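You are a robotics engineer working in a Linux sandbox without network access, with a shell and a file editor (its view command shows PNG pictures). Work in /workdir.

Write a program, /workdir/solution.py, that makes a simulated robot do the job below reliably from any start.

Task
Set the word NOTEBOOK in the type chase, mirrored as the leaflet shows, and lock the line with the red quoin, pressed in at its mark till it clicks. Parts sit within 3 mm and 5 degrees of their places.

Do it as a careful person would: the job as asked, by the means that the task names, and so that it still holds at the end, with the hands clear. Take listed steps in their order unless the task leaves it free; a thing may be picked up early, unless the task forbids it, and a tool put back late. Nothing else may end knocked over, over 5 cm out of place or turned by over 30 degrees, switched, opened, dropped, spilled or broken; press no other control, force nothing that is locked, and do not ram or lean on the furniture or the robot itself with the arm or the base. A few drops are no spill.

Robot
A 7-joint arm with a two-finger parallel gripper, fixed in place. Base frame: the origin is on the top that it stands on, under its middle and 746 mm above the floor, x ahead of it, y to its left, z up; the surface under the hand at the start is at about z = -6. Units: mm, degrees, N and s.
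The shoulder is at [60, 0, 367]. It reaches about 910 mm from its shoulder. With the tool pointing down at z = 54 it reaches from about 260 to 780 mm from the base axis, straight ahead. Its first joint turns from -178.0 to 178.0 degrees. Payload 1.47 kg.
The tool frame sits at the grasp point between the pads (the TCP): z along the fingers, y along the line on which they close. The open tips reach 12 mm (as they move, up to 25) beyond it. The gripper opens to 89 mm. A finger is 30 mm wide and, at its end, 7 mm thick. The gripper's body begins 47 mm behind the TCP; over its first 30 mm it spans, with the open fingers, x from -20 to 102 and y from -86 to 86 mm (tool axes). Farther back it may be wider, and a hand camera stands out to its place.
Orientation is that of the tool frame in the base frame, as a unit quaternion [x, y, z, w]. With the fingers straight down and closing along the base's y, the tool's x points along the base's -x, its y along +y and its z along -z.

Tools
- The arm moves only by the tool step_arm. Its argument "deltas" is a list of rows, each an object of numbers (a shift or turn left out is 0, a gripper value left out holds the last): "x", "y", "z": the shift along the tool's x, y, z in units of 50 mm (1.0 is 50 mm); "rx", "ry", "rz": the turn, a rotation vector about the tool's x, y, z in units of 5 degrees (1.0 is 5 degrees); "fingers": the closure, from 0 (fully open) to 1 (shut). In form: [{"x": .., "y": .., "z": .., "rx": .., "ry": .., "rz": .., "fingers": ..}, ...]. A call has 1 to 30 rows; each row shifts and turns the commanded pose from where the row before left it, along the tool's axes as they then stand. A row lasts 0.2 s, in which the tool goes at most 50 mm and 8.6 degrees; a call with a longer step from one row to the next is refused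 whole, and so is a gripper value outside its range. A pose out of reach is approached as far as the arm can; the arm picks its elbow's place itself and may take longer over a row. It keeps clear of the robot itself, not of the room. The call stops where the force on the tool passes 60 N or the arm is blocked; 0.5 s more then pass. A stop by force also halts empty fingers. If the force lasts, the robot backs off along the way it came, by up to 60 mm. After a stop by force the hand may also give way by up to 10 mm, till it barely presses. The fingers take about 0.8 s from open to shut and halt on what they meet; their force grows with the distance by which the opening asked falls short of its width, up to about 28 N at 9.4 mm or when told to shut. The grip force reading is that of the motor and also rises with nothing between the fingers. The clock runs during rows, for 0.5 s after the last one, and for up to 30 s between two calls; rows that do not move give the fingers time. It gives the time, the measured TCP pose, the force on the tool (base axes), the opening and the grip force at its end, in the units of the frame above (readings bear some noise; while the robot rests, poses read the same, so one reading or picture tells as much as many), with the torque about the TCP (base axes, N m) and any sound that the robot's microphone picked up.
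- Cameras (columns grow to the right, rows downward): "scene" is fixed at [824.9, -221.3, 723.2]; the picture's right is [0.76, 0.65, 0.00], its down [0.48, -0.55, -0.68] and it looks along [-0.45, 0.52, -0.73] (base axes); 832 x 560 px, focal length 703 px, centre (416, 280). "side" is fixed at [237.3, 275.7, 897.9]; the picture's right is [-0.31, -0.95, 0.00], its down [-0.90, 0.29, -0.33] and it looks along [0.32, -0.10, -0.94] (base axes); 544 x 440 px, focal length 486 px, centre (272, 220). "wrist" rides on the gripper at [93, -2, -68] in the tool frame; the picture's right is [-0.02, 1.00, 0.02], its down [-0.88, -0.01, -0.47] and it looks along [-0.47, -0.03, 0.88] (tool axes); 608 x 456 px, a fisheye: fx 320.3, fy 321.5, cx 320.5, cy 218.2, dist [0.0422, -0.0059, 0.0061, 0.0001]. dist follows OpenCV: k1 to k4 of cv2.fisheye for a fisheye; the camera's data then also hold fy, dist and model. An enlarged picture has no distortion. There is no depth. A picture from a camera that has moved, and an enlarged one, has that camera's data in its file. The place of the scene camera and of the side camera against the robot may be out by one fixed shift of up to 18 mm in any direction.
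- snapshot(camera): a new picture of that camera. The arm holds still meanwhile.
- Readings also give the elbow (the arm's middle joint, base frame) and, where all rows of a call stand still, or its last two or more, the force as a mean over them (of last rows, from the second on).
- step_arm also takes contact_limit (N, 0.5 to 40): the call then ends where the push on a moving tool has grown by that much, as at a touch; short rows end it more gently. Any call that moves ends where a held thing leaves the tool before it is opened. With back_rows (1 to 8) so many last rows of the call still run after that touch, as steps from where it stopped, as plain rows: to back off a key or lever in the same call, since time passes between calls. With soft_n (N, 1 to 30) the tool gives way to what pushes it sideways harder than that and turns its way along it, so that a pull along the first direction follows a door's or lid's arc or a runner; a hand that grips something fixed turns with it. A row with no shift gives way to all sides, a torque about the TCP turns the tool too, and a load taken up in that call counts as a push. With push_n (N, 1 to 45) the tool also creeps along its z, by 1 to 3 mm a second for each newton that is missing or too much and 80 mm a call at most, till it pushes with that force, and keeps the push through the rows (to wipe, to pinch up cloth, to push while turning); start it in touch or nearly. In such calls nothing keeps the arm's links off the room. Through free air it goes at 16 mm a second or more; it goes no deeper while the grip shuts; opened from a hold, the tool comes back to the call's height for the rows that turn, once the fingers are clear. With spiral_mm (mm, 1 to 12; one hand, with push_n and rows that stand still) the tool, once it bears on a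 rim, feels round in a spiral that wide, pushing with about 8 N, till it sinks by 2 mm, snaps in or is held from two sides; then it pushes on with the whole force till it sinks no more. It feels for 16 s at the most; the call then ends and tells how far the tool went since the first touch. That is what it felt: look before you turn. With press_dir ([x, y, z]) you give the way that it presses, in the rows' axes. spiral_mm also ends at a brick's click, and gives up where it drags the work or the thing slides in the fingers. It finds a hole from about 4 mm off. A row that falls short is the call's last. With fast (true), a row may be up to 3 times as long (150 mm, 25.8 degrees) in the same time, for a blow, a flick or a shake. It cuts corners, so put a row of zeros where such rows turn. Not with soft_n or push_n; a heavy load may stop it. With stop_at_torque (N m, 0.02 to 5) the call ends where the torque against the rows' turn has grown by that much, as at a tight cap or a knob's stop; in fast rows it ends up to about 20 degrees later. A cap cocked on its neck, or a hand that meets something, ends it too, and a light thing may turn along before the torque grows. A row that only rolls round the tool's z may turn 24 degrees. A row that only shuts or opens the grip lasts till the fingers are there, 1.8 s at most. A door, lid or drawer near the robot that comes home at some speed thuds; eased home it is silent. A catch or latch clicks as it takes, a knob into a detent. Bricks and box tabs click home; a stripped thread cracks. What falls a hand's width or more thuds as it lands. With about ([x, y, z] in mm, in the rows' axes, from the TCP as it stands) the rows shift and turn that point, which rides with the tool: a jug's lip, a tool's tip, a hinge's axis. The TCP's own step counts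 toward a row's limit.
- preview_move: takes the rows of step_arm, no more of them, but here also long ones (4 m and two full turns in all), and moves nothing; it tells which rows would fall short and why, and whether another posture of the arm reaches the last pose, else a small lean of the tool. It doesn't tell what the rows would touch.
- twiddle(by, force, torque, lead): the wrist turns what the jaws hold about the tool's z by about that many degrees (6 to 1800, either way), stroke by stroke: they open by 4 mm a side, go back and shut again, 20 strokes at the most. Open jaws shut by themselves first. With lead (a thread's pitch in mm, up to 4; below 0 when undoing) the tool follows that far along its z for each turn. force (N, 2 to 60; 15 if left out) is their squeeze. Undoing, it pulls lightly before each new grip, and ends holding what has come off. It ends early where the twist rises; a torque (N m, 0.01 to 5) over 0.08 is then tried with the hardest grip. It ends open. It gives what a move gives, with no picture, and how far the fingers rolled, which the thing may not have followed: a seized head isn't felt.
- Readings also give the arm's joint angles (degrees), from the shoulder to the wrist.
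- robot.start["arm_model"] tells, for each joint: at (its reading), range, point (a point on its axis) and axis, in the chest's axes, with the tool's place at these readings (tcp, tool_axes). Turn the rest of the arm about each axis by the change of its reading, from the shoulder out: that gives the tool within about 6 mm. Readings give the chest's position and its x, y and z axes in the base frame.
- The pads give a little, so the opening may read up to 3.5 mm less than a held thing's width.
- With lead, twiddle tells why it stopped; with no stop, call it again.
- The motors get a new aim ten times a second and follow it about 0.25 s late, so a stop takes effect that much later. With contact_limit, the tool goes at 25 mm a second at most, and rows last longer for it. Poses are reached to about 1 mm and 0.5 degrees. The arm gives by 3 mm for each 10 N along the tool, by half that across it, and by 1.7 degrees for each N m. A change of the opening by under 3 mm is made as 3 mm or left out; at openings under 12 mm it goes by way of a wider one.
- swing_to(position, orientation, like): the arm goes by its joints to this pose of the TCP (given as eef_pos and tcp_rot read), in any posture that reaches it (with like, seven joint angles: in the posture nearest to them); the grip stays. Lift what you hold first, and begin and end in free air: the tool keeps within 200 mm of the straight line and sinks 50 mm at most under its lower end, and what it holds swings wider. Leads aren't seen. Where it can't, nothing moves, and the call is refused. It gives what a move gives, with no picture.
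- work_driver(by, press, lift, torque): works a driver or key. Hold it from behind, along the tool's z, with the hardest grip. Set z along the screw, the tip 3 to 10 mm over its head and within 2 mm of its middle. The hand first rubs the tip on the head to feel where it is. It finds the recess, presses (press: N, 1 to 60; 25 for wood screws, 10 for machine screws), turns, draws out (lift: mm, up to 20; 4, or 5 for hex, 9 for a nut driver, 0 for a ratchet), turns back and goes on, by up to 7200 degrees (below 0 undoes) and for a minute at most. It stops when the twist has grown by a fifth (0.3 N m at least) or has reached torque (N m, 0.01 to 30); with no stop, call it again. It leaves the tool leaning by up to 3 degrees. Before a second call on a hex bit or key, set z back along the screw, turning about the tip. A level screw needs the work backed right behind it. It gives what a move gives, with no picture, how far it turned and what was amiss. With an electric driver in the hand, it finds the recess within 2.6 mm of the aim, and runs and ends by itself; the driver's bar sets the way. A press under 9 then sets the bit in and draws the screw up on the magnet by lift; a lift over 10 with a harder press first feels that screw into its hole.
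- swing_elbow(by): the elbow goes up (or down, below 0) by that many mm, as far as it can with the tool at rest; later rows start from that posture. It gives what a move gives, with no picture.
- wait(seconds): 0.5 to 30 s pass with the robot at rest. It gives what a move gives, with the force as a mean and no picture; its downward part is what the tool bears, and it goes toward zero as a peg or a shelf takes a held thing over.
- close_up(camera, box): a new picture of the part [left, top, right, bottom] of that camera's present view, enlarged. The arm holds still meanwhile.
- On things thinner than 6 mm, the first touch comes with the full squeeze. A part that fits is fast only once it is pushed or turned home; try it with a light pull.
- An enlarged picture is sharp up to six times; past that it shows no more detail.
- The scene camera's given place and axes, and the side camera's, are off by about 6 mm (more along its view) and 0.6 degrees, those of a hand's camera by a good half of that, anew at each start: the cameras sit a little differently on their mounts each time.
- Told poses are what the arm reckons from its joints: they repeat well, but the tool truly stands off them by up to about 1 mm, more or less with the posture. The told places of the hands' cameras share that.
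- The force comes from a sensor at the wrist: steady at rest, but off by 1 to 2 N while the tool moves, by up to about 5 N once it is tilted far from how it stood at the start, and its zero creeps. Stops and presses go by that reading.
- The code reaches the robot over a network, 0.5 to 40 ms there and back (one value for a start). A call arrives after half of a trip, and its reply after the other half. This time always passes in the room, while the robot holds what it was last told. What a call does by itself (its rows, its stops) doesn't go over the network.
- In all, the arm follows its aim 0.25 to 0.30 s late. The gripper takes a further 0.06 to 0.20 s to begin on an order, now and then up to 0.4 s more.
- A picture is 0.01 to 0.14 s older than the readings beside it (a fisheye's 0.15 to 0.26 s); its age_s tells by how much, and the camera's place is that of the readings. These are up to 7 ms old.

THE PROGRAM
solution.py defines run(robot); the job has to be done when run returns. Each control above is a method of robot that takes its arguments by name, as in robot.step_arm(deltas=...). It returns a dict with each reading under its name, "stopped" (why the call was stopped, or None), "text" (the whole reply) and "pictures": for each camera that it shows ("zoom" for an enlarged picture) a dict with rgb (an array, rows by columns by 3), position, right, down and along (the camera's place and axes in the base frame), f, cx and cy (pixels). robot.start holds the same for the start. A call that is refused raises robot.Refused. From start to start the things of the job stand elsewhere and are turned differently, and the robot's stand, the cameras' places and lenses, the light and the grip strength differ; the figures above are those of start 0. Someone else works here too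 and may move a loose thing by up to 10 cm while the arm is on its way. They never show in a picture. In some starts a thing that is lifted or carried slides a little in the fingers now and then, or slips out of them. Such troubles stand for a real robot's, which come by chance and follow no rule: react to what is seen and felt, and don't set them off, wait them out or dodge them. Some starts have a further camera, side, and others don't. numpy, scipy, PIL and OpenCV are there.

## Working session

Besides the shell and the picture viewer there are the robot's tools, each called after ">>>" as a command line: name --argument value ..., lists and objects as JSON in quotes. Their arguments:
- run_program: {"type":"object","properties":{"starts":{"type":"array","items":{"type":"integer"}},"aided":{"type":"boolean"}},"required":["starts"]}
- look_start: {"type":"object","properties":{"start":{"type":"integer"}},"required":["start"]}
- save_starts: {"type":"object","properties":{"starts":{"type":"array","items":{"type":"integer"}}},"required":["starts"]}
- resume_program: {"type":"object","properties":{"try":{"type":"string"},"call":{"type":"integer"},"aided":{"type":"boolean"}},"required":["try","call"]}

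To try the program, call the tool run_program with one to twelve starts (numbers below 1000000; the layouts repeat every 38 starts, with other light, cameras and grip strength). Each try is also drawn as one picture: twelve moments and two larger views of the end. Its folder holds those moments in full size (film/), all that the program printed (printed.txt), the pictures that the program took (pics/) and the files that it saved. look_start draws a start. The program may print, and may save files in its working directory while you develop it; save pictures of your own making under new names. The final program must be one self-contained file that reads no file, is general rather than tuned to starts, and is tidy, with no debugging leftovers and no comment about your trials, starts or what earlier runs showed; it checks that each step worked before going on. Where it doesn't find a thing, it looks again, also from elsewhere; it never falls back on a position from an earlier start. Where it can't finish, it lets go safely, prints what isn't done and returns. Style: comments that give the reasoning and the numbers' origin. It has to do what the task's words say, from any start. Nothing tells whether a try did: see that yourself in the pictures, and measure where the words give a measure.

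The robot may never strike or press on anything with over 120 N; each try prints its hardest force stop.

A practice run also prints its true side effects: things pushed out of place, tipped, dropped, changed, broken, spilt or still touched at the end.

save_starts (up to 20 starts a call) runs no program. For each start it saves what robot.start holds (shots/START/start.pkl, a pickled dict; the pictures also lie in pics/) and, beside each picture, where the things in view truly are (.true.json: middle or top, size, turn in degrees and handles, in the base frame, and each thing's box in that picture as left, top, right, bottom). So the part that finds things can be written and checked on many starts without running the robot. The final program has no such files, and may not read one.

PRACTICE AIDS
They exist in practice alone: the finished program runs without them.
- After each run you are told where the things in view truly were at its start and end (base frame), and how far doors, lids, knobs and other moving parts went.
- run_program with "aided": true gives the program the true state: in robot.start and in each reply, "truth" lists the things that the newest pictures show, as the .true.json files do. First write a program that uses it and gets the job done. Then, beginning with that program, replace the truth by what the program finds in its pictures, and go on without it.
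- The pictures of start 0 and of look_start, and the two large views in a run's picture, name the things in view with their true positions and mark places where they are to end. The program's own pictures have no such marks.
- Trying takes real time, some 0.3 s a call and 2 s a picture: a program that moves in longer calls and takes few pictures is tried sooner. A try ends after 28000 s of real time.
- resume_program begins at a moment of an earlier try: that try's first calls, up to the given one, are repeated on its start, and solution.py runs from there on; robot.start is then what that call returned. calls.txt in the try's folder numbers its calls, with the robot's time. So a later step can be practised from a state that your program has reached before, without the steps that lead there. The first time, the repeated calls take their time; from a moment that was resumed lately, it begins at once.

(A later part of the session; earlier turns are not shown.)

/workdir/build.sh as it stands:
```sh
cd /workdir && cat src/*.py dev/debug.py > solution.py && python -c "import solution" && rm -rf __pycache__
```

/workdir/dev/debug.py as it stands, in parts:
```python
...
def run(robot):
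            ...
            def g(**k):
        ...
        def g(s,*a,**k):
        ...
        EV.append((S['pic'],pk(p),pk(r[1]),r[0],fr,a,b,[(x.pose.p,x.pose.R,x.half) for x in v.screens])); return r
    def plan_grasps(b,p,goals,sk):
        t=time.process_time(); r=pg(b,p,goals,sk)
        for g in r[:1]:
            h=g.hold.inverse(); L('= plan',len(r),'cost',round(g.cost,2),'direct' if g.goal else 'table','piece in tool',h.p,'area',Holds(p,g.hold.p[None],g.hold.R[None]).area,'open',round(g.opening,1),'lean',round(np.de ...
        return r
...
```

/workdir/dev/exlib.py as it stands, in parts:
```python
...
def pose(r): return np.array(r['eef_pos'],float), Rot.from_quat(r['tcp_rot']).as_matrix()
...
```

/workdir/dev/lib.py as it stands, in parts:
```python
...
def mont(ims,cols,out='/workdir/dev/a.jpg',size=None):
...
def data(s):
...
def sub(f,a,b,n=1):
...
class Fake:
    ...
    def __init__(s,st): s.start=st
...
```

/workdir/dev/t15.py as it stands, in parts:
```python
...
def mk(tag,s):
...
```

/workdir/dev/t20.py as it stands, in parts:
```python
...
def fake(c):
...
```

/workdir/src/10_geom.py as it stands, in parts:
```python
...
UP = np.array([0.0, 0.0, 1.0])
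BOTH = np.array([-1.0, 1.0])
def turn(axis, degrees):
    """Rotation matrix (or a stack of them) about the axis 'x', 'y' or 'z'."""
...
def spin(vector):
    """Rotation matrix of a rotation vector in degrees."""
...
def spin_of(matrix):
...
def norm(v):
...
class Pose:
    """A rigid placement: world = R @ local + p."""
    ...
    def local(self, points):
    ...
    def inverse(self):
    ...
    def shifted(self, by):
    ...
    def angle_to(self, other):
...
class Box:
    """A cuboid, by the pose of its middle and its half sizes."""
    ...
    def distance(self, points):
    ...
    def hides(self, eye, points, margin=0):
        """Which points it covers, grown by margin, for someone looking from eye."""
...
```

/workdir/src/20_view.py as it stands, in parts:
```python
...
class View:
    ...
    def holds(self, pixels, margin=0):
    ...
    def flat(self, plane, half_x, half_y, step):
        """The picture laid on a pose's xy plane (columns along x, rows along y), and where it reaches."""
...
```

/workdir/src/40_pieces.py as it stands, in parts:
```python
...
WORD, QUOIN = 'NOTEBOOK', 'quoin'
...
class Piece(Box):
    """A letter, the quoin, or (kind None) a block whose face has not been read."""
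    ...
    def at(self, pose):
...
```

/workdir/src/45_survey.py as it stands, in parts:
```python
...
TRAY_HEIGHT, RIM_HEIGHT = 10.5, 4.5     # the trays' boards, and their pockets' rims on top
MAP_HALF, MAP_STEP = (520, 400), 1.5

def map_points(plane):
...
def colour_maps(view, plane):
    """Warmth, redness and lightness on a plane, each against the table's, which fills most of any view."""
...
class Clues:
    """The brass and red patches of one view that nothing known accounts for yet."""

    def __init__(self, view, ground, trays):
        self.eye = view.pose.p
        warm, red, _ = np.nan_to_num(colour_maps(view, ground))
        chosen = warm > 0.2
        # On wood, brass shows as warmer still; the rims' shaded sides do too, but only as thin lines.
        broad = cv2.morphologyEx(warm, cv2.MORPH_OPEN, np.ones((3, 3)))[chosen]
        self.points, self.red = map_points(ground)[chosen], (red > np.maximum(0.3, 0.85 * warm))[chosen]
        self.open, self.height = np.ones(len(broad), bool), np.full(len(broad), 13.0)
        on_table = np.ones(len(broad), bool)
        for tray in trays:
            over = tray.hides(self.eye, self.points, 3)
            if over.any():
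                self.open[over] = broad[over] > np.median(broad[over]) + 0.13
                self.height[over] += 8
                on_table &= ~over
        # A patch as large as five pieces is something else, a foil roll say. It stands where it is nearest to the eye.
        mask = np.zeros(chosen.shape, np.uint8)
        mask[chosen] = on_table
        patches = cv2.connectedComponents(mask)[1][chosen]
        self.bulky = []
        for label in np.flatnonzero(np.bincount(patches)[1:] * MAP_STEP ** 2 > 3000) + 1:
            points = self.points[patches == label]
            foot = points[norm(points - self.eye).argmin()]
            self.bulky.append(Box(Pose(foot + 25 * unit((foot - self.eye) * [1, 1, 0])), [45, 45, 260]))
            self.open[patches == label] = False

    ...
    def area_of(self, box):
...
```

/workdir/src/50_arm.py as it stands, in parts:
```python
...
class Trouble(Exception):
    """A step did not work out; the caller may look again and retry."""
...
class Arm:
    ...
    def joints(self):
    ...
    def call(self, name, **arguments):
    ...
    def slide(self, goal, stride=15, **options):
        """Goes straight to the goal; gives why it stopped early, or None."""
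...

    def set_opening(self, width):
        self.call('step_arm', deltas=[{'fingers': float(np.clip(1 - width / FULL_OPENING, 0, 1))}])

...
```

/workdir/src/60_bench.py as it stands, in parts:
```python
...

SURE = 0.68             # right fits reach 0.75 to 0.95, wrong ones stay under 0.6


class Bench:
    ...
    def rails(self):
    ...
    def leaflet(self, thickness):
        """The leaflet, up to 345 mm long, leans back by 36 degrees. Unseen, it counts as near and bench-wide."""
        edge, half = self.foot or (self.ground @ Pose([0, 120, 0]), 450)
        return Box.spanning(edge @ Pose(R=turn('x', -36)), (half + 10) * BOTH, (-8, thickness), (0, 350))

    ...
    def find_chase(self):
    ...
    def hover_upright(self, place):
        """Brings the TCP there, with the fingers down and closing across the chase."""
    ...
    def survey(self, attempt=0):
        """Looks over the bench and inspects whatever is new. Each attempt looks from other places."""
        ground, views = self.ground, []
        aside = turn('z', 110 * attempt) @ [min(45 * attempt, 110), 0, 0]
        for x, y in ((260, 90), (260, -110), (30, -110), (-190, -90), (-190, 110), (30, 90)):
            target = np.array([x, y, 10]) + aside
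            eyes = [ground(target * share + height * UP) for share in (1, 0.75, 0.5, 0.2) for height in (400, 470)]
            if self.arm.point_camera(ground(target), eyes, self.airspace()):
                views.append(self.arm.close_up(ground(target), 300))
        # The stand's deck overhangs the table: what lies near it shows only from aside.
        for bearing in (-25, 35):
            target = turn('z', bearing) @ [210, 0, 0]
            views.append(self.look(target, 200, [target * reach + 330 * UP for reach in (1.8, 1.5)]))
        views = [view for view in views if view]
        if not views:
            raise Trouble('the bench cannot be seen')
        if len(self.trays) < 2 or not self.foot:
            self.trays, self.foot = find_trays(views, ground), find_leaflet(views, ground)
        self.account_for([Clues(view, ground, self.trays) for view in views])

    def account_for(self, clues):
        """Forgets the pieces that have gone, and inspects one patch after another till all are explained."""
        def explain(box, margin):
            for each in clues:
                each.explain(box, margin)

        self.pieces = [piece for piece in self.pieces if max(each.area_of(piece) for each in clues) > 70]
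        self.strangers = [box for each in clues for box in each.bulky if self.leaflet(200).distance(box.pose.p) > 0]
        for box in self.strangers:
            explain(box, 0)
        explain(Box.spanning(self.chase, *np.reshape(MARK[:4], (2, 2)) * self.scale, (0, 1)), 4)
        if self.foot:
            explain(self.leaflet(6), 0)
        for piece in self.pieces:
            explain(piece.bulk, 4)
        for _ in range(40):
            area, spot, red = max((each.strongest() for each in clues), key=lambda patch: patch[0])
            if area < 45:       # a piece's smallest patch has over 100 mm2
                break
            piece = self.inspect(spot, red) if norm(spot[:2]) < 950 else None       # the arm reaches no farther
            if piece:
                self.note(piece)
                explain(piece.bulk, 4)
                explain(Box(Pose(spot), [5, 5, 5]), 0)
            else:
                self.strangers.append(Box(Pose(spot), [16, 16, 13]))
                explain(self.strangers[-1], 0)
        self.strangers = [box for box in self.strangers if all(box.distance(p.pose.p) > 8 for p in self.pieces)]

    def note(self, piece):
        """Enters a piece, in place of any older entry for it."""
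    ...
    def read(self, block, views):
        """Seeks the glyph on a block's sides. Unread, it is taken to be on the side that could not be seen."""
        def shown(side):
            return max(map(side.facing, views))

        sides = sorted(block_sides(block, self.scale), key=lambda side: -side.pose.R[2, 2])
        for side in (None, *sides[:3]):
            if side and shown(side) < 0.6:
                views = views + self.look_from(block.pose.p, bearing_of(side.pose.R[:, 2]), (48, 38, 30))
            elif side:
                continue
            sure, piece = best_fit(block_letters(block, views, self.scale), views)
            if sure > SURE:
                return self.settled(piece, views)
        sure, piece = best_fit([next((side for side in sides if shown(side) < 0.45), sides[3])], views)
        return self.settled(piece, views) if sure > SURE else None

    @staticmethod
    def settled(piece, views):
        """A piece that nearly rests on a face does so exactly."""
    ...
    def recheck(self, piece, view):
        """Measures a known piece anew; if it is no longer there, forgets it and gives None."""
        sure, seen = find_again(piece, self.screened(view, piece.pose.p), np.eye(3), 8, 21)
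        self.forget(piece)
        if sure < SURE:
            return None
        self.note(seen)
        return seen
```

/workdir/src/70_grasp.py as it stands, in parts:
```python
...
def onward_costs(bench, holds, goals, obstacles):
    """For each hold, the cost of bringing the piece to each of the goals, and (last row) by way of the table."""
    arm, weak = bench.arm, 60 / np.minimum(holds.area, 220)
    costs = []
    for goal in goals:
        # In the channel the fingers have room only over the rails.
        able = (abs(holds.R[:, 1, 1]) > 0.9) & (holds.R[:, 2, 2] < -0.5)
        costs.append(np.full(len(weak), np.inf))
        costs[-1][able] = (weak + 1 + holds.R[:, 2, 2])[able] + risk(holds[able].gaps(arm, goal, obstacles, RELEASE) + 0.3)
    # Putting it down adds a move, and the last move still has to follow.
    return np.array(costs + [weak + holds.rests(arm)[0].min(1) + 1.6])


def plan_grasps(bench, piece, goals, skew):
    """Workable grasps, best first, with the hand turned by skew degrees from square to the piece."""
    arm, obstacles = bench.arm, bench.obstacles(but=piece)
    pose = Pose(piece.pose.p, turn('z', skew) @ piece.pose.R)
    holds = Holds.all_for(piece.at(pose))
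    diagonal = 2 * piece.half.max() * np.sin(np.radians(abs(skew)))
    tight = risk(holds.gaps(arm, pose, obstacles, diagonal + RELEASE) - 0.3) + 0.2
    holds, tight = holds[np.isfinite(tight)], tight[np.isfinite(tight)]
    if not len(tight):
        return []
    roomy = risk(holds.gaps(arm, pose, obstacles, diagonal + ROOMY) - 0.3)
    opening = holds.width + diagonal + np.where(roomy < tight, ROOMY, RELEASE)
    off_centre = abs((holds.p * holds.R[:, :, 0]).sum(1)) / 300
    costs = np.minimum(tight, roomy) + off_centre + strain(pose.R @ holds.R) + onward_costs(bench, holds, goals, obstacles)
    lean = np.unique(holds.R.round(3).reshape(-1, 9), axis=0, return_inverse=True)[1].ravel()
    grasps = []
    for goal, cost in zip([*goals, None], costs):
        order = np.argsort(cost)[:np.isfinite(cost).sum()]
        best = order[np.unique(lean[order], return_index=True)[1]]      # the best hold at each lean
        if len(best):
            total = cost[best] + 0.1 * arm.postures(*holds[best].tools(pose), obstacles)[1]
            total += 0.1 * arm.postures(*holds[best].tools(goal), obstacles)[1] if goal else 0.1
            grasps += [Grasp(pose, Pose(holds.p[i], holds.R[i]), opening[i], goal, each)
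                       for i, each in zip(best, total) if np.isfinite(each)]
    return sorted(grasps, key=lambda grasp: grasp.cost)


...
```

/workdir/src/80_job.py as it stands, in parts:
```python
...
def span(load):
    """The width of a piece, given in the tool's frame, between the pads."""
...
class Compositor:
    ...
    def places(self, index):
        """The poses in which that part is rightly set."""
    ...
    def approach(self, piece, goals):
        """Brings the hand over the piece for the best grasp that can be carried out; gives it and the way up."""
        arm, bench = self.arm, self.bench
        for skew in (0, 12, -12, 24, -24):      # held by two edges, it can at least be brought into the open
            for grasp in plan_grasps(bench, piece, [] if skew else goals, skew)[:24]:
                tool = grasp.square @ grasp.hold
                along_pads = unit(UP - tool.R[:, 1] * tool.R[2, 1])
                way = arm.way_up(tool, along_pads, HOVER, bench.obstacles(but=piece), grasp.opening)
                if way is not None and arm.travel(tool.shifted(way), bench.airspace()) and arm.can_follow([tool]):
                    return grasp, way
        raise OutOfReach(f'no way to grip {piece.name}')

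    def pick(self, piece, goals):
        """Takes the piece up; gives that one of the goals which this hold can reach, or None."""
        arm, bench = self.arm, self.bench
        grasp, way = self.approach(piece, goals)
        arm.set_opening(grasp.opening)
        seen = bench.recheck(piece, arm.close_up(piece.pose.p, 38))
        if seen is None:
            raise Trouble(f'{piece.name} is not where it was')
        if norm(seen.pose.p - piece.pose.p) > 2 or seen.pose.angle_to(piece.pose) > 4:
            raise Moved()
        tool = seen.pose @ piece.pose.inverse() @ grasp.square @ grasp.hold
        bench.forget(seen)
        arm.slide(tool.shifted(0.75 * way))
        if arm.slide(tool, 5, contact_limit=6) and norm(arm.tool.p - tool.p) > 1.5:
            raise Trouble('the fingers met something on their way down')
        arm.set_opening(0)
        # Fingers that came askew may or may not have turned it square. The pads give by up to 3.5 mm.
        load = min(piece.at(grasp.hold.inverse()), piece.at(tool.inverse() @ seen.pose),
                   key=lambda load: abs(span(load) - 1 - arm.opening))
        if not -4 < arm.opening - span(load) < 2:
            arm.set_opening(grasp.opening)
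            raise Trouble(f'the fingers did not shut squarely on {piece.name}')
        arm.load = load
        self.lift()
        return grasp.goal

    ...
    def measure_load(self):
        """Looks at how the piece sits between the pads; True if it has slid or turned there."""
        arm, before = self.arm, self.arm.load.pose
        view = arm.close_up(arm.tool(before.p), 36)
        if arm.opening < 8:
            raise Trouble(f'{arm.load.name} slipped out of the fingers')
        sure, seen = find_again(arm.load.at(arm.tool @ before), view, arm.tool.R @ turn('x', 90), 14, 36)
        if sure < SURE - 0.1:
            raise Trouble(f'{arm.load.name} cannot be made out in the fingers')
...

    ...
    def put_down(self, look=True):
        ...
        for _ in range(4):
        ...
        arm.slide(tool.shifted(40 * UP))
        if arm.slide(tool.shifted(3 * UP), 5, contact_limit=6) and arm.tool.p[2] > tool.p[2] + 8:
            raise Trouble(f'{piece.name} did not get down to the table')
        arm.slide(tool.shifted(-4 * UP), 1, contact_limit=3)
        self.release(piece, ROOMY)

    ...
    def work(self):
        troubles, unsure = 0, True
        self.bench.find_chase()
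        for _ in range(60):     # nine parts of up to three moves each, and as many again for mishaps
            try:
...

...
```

```bash
cd /workdir/dev && grep "< survey" ../runs/016_start148/log.txt | sed 's/array//g' | cut -c1-260; python - <<'E'
from lib import *
# ---- survey
sub('45','MAP_HALF, MAP_STEP = (520, 400), 1.5','MAP_HALF, MAP_STEP = (520, 372), 1.5    # round the chase, up to the wall and just short of the table\'s front edge')
sub('45','def __init__(self, view, ground, trays):','def __init__(self, view, ground, trays, rails):')
sub('45',"""        self.points, self.red = map_points(ground)[chosen], (red > np.maximum(0.3, 0.85 * warm))[chosen]
""","""        self.points = map_points(ground)[chosen]
        self.red = (red - 0.35 * warm > 0.21)[chosen]       # brass stays under 0.17, the quoin over 0.25
""")
sub('45',"on_table = np.ones(len(broad), bool)","on_table = ~rails.hides(self.eye, self.points, 15)")
sub('60',"""        self.account_for([Clues(view, ground, self.trays) for view in views])""","""        self.account_for([Clues(view, ground, self.trays, self.rails) for view in views])""")
sub('60',"""        self.pieces = [piece for piece in self.pieces if max(each.area_of(piece) for each in clues) > 70]
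""","""        self.pieces = [piece for piece in self.pieces       # those in the channel are checked by close-ups instead
                       if self.rails.distance(piece.pose.p) < 3 or max(each.area_of(piece) for each in clues) > 70]
""")
sub('60',"""SURE = 0.68             # right fits reach 0.75 to 0.95, wrong ones stay under 0.6
""","""SURE = 0.68             # right fits reach 0.75 to 0.95, wrong ones stay under 0.6
LIKELY = 0.58           # enough for a piece that is half hidden, or whose exact size isn't known
""")
sub('60',"""        return self.settled(piece, views) if sure > SURE else None

    @staticmethod""","""        return self.settled(piece, views) if sure > LIKELY else None

    @staticmethod""")
sub('60',"""        if sure < SURE:
            return None""","""        if sure < (SURE if piece.kind else LIKELY):
            return None""")
sub('80',"if sure < SURE - 0.1:","if sure < LIKELY:")
sub('60','''        """The leaflet, up to 345 mm long, leans back by 36 degrees. Unseen, it counts as near and bench-wide."""''','''        """The leaflet, up to 350 mm long, leans back by 36 degrees. Unseen, it counts as near and bench-wide."""''')
sub('60',"(half + 10) * BOTH","(half + 6) * BOTH")
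# ---- start posture
sub('50',"""    def set_opening(self, width):""","""    def unwind(self):
        \"\"\"Rises over all that stands on a bench. A wrist rolled to its end forces the elbow aside, so both are eased.\"\"\"
        tool, roll = self.tool, self.joints[6] - np.clip(self.joints[6], -60, 60)
        self.slide(Pose([*tool.p[:2], max(tool.p[2], 340)], tool.R), 25)
        if abs(self.joints[2]) > 30:
            self.slide(self.aim @ Pose(R=turn('z', -roll)))
            self.call('swing_elbow', by=300)

    def set_opening(self, width):""")
sub('80',"""        self.bench.find_chase()
""","""        self.arm.unwind()
        self.bench.find_chase()
""")
# ---- put_down
sub('80',"""        if arm.slide(tool.shifted(3 * UP), 5, contact_limit=6) and arm.tool.p[2] > tool.p[2] + 8:
            raise Trouble(f'{piece.name} did not get down to the table')
        arm.slide(tool.shifted(-4 * UP), 1, contact_limit=3)
""","""        arm.slide(tool.shifted(3 * UP), 5, contact_limit=6)
        arm.slide(tool.shifted(-4 * UP), 1, contact_limit=3)
""")
# ---- weak holds, skews
sub('70',"arm, weak = bench.arm, 60 / np.minimum(holds.area, 220)","arm, weak = bench.arm, 60 / np.minimum(holds.area, 220) + 1.5 * (50 / holds.area) ** 4")
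sub('70','''    """Workable grasps, best first, with the hand turned by skew degrees from square to the piece."""''','''    """Workable grasps, best first, with the hand turned from square to the piece by skew (a rotation vector)."""''')
sub('70',"turn('z', skew) @ piece.pose.R)","spin(skew) @ piece.pose.R)")
sub('70',"np.sin(np.radians(abs(skew)))","np.sin(np.radians(norm(skew)))")
sub('70',"""def plan_grasps(""",'''def skews(piece):
    """Square to the piece first. Held askew, by two edges, it can at least be brought into the open."""
    level = [axis for axis in piece.pose.R.T if abs(axis[2]) < 0.5]
    return [angle * UP for angle in (0, 12, -12, 24, -24)] + [
        angle * UP + tilt * axis for angle in (0, 18, -18) for axis in level for tilt in (22, -22)]


def plan_grasps(''')
sub('80',"""        for skew in (0, 12, -12, 24, -24):      # held by two edges, it can at least be brought into the open
            for grasp in plan_grasps(bench, piece, [] if skew else goals, skew)[:24]:""","""        for skew in skews(piece):
            for grasp in plan_grasps(bench, piece, [] if skew.any() else goals, skew)[:24]:""")
sub('80',"""        # Fingers that came askew may or may not have turned it square. The pads give by up to 3.5 mm.
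        load = min(piece.at(grasp.hold.inverse()), piece.at(tool.inverse() @ seen.pose),
                   key=lambda load: abs(span(load) - 1 - arm.opening))
""","""        # Fingers that came askew may have turned it more or less square. The pads give by up to 3.5 mm.
        square = grasp.hold.inverse()
        skew = spin_of(grasp.hold.R @ tool.R.T @ seen.pose.R)
        load = min((piece.at(square @ Pose(R=spin(share * skew))) for share in np.linspace(0, 1, 7)),
                   key=lambda load: abs(span(load) - 1 - arm.opening))
""")
s=open('debug.py').read().replace("'skew',abs(sk)","'skew',round(norm(sk))"); open('debug.py','w').write(s)
E
cd .. && sh build.sh; grep -h "< survey" runs/01[56]*/log.txt | sed 's/.*, (array(\[\([^]]*\)\]), np.float64(\([0-9.]*\))))$/\1 \2/' | uniq | cut -c1-100; cd dev; python - <<'E'
from t20 import *
for d in sorted(glob.glob('/workdir/runs/01[56]*/data.pkl')):
    D=pickle.load(open(d,'rb')); L=[t for p in D['pics'].values() for t in p['truth'] or [] if t['name']=='leaflet']
    if L and D['foot']:
        L=L[0]; F=Pose(L['centre'],turn('z',L['yaw'])); f=Pose(*D['foot'][:2]); e=F.local(f([[-D['foot'][2],0,0],[D['foot'][2],0,0]]))
        print(d[14:27],'ends over',(abs(e[:,0])-L['size'][0]/2).round(1),'y',(e[:,1]+L['size'][1]/2).round(1))
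E
```

```text
< survey (['quoin', None, 'O', 'B', 'D', 'L', 'E', 'N', 'K', 'O', 'A', 'P', 'T'], [(([385.7, 230.1, -33. ]), ([ 45.,  45., 260.])), (([-215.3,   30. ,  -30.2]), ([80.2, 70.5,  7.8])), (([213.8,  30. , -30.2]), ([80.2, 70.5,  7.8]))], (([-38.7, 202. , -33. ]), 
< survey (['quoin', None, 'D', 'L', 'K', 'A', 'P', 'N', 'O', 'T', 'E', 'B', 'O'], [(([386.7, 228.5, -33. ]), ([ 45.,  45., 260.])), (([-215.3,   30. ,  -30.2]), ([80.2, 70.5,  7.8])), (([213.8,  30. , -30.2]), ([80.2, 70.5,  7.8]))], (([-38.7, 202. , -33. ]), 
< survey (['quoin', 'D', 'L', 'K', 'A', 'P', 'N', 'O', 'T', 'E', 'B', 'O', None], [(([378. , 214.1, -20. ]), ([16., 16., 13.])), (([385.5, 251. , -20. ]), ([16., 16., 13.])), (([404.5, 222.6, -20. ]), ([16., 16., 13.])), (([358.8, 231.7, -20. ]), ([16., 16., 1
< survey (['quoin', 'D', 'L', 'K', 'A', 'P', 'N', 'O', 'T', 'E', 'B', 'O', 'O'], [(([381.2, 231.8, -33. ]), ([ 45.,  45., 260.])), (([-215.3,   30. ,  -30.2]), ([80.2, 70.5,  7.8])), (([213.8,  30. , -30.2]), ([80.2, 70.5,  7.8]))], (([-38.7, 202. , -33. ]), n
< survey (['quoin', 'D', 'L', 'K', 'A', 'P', 'N', 'O', 'T', 'E', 'B', 'O'], [(([385.2, 234.4, -33. ]), ([ 45.,  45., 260.])), (([387.1, 229.7, -33. ]), ([ 45.,  45., 260.])), (([-215.3,   30. ,  -30.2]), ([80.2, 70.5,  7.8])), (([213.8,  30. , -30.2]), ([80.2,
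< survey (['quoin', 'D', 'L', 'K', 'A', 'P', 'N', 'O', 'T', 'E', 'B', 'O'], [(([383.6, 231.7, -33. ]), ([ 45.,  45., 260.])), (([-31.2, -56.5, -20. ]), ([16., 16., 13.])), (([-215.3,   30. ,  -30.2]), ([80.2, 70.5,  7.8])), (([213.8,  30. , -30.2]), ([80.2, 70
< survey (['quoin', 'D', 'L', 'K', 'A', 'P', 'N', 'O', 'T', 'E', 'B', 'O', None], [(([385.1, 231. , -33. ]), ([ 45.,  45., 260.])), (([-215.3,   30. ,  -30.2]), ([80.2, 70.5,  7.8])), (([213.8,  30. , -30.2]), ([80.2, 70.5,  7.8]))], (([-38.7, 202. , -33. ]), 
< survey (['D', 'L', 'A', 'P', 'N', 'O', 'T', 'E', 'B', 'O', 'O', 'K'], [(([386.4, 228.9, -33. ]), ([ 45.,  45., 260.])), (([388. , 229.9, -33. ]), ([ 45.,  45., 260.])), (([384.6, 229.7, -33. ]), ([ 45.,  45., 260.])), (([-215.3,   30. ,  -30.2]), ([80.2, 70.
< survey (['D', 'L', 'A', 'P', 'N', 'O', 'T', 'E', 'B', 'O', 'O', 'K', 'quoin'], [(([384.2, 232.4, -33. ]), ([ 45.,  45., 260.])), (([-215.3,   30. ,  -30.2]), ([80.2, 70.5,  7.8])), (([213.8,  30. , -30.2]), ([80.2, 70.5,  7.8]))], (([-38.7, 202. , -33. ]), n
-63.9, 190.5, -32.5 200.25
 23.4, 184. , -30.8 210.0
 76.3, 149.2, -31.3 225.0
-53.3, 193.5, -33.6 204.0
-25. , 196.1, -33.4 204.75
-26. , 179. , -30.3 209.25
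 46.4, 187.4, -33.2 217.5
-79.9, 137.4, -34.8 204.75
 23.8, 190.2, -32.9 220.5
-13.2, 187.3, -31.1 228.0
103.5, 176.7, -31.7 211.5
-38.7, 202. , -33.  197.25
 -1.5, 190. , -33.8 216.0
-26.1, 178.7, -30.3 209.25
015_start1/da ends over [7.3 4.2] y [4.7 0.5]
015_start14/d ends over [5.7 3.3] y [2.7 0.3]
015_start15/d ends over [0.3 2.7] y [2.2 2.8]
015_start26/d ends over [4.2 3.8] y [1.9 2.7]
015_start28/d ends over [8.4 0.1] y [ 1.6 -0.4]
015_start35/d ends over [5.2 4.3] y [ 3.6 -0.2]
016_start116/ ends over [5.1 4.8] y [-1.4  3.4]
016_start124/ ends over [8.1 1.4] y [2.  1.1]
016_start125/ ends over [7.6 3.4] y [1.4 1.8]
016_start136/ ends over [6.9 4.1] y [3.4 3.7]
016_start145/ ends over [4.6 2.4] y [-0.5  2.1]
016_start148/ ends over [2.9 3.6] y [-0.7  2.4]
016_start151/ ends over [7. 2.] y [3.9 0.7]
016_start35/d ends over [5.2 4.3] y [1.6 1.2]
```

```bash
cd /workdir/dev && sed -n '1033,1072p' ../runs/016_start148/log.txt | grep -v wait | cut -c1-150; cat > t22.py <<'E'
from t20 import *
c,b,D=mk(sys.argv[1],10)
ns=[n for n in sorted(D['pics']) if int(sys.argv[2])<=n<=int(sys.argv[3])]
ims=[]
for n in ns:
    v=pic(D,n); w,r,l=np.nan_to_num(colour_maps(v,b.ground))
    rgb,seen=v.flat(b.ground,*MAP_HALF,MAP_STEP); im=bgr(rgb*seen[...,None],0.7); im[w>0.2]=(255,0,255)
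    ims.append(im[::-1])
    print(n,[b.chase.local(t['centre']) for t in D['pics'][n]['truth'] if 'quoin' in t['name']])
mont(ims,4,size=(347,250))
E
```

```text
> let_go
> proofread
  #775 swing t929 [  16.4 -106.7  135.3] F[-0.3 -0.6  0.5] o0.0 g23.3    [  16.   27.    0.  108.   17.   64. -119.]
  #777 pic
= again 777 0.94 N at [69.4 -0.2 -0.7] yaw 180.0 tilt 1 d [ 0.6 -0.2 -0. ] TRUE n err [ 1.  -0.5 -0.5] tilt 0
= again 777 0.98 O at [51.4 -0.3 -0.8] yaw -178.7 tilt 1 d [ 0.7 -0.3 -0. ] TRUE o err [ 1.  -0.4 -0.7] tilt 0
= again 777 0.95 T at [34.6 -0.4 -0.3] yaw -0.4 tilt 1 d [ 0.7 -0.3  0.1] TRUE t err [ 1.2 -0.2 -0.2] tilt 0
= again 777 0.87 E at [19.2  0.3  0.1] yaw -1.2 tilt 1 d [ 0.6 -0.2  0. ] TRUE e err [ 0.9 -0.2  0.3] tilt 0
= again 777 0.93 B at [ 4.  -0.1  0.4] yaw 0.2 tilt 1 d [ 0.7 -0.2 -0. ] TRUE b err [ 0.7 -0.3  0.5] tilt 0
= again 777 0.93 O at [-13.5   0.1  -0.2] yaw -179.3 tilt 0 d [ 0.8 -0.2 -0. ] TRUE o err [ 1.2  0.1 -0. ] tilt 0
= again 777 0.91 O at [-32.5  -0.1  -0.3] yaw -179.8 tilt 0 d [ 0.6 -0.2 -0. ] TRUE o err [ 0.2  0.2 -0.2] tilt 0
= again 777 0.94 K at [-52.   -0.1   0.1] yaw -0.0 tilt 1 d [ 0.7 -0.1  0. ] TRUE k err [0.7 0.4 0.2] tilt 0
> survey 7
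  #778 swing t932 [237.5  72.5 294. ] F[ 0.  -1.2  0.5] o0.0 g22.4    [ 28.  43.   0.  64.   9.  53. -49.]
  #780 pic
  #781 swing t935 [270.6 -63.9 307.3] F[ 0.2 -0.4  0.6] o0.0 g22.4    [ 18.  50.   0.  44.   3.  75. -18.]
  #783 pic
  #784 swing t938 [ 60.8 -84.6 307.1] F[ 0.2 -0.5  0.4] o0.0 g22.7    [ 19.   4.   3. 114.   8.  55. -42.]
  #786 pic
  #787 swing t940 [-131.5  -75.7  307.2] F[-0.1 -0.4  0.5] o0.0 g22.4    [ 32. -28.   1. 145.   9.  58. -56.]
  #789 pic
  #790 swing t944 [-131.3  123.6  307. ] F[ 0.1 -0.6  0.5] o0.0 g23.0    [ 54.  -2.   1. 120.   6.  53. -33.]
  #792 pic
  #793 swing t947 [ 60.3 116.3 306.8] F[-0.2 -0.8  0.7] o0.0 g22.3    [ 40.  22.   1.  90.   4.  58. -21.]
  #795 pic
  #796 swing t951 [ -79.5 -186.9  280.6] F[-0.1 -0.6  0.6] o0.0 g22.5    [ 17. -23.   0. 144.  -1.  57. -30.]
  #797 swing t953 [-220.1 -490.   255. ] F[-0. -1.  1.] o0.0 g22.2    [-42. -29.   0. 151.  -3.  62. -77.]
  #799 pic
  #800 swing t956 [-149.9 -149.2  248.1] F[ 0.3 -0.5  1.1] o0.0 g22.4    [ 26. -26.  -0. 150.   3.  61. -83.]
  #802 pic
< survey (['D', 'L', 'A', 'P', 'N', 'O', 'T', 'E', 'B', 'O', 'O', 'K'], [(array([386.4, 228.9, -33. ]), array([ 45.,  45., 260.])), (array([388. , 229
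```

```bash
cd /workdir/dev && python t22.py 016_start148 780 802
```

```text
780 [array([ -5.73, -71.53, -25.15])]
783 [array([ -5.73, -71.53, -25.15])]
786 [array([ -5.73, -71.53, -25.15])]
789 [array([ -5.73, -71.53, -25.15])]
792 [array([ -5.73, -71.53, -25.15])]
795 [array([ -5.73, -71.53, -25.15])]
799 [array([ -5.73, -71.53, -25.15])]
802 [array([ -5.73, -71.53, -25.15])]
```

View /workdir/dev/a.jpg

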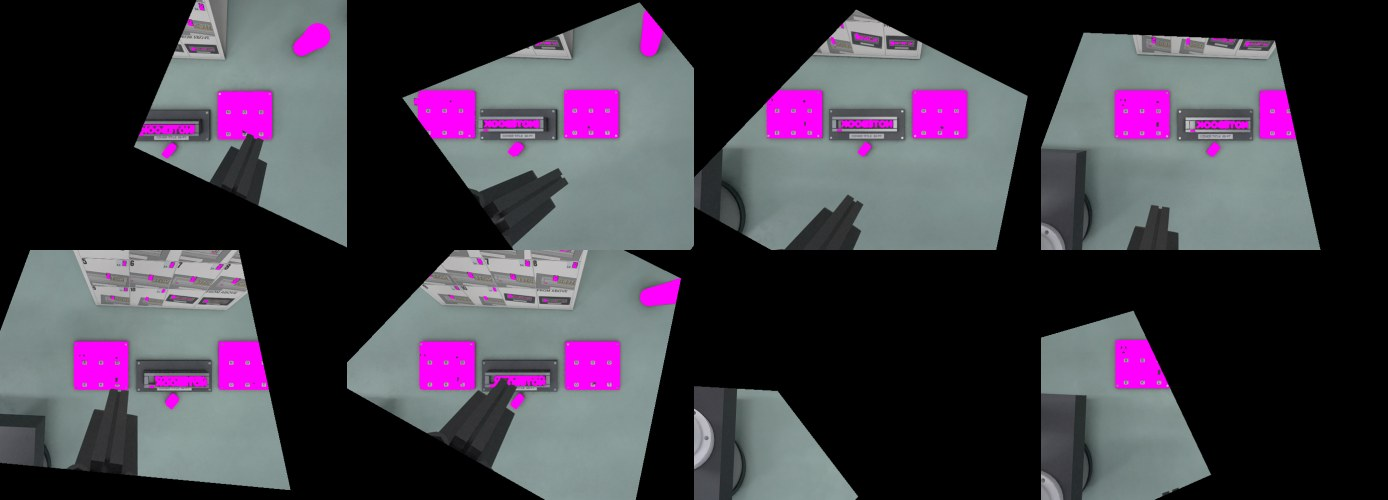

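```bash
cd /workdir/dev && cat > t26.py <<'E'
from t20 import *
c,b,D=mk('016_start148',10)
V=[pic(D,n) for n in sorted(D['pics']) if 780<=n<=802]
for rails in (Box(Pose([0,0,-999]),[1,1,1]),b.rails):
    C=[Clues(v,b.ground,b.trays,rails) for v in V]; print([b.chase.local(x.pose.p) for k in C for x in k.bulky])
b.pieces=[p for p in b.pieces if p.kind!=QUOIN]
b.inspect=lambda s,r:print('inspect',b.chase.local(s),r)
b.account_for(C)
c,b,D=mk('016_start124',124); fake(c)
p=Piece('N',b.chase@Pose([163.3,212,-23.3],turn('z',104.6)),b.scale); b.note(p); b.hover_upright(b.chase([0,0,70]))
t=time.time(); g,w=c.approach(p,c.places(0)); print(time.time()-t,g.cost,g.opening,w,p.pose.angle_to(g.square))
E
python t26.py
```

```text
[array([ 42.68, -16.06, -32.96]), array([386.41, 228.93, -32.96]), array([ 30.56,  -5.84, -32.96]), array([388.02, 229.88, -32.96]), array([-46.16, -28.24, -32.96]), array([ 63.04, -27.6 , -32.96]), array([384.55, 229.7 , -32.96])]
[array([386.41, 228.93, -32.96]), array([388.02, 229.88, -32.96]), array([384.55, 229.7 , -32.96])]
inspect [ -7.76 -75.99 -19.96] True
inspect [  2.87 -55.49 -19.96] True
   swing [457. 208. 105.] [ 28.  20.  -0. 133.  -0.  26.  31.]
   swing [656. 376.  83.] [25. 78.  0. 34. 26. 74. 71.]
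4.218109369277954 4.745481734638647 42.88478494549886 [ 10.56 -14.82  50.  ] 24.000000000000004
```

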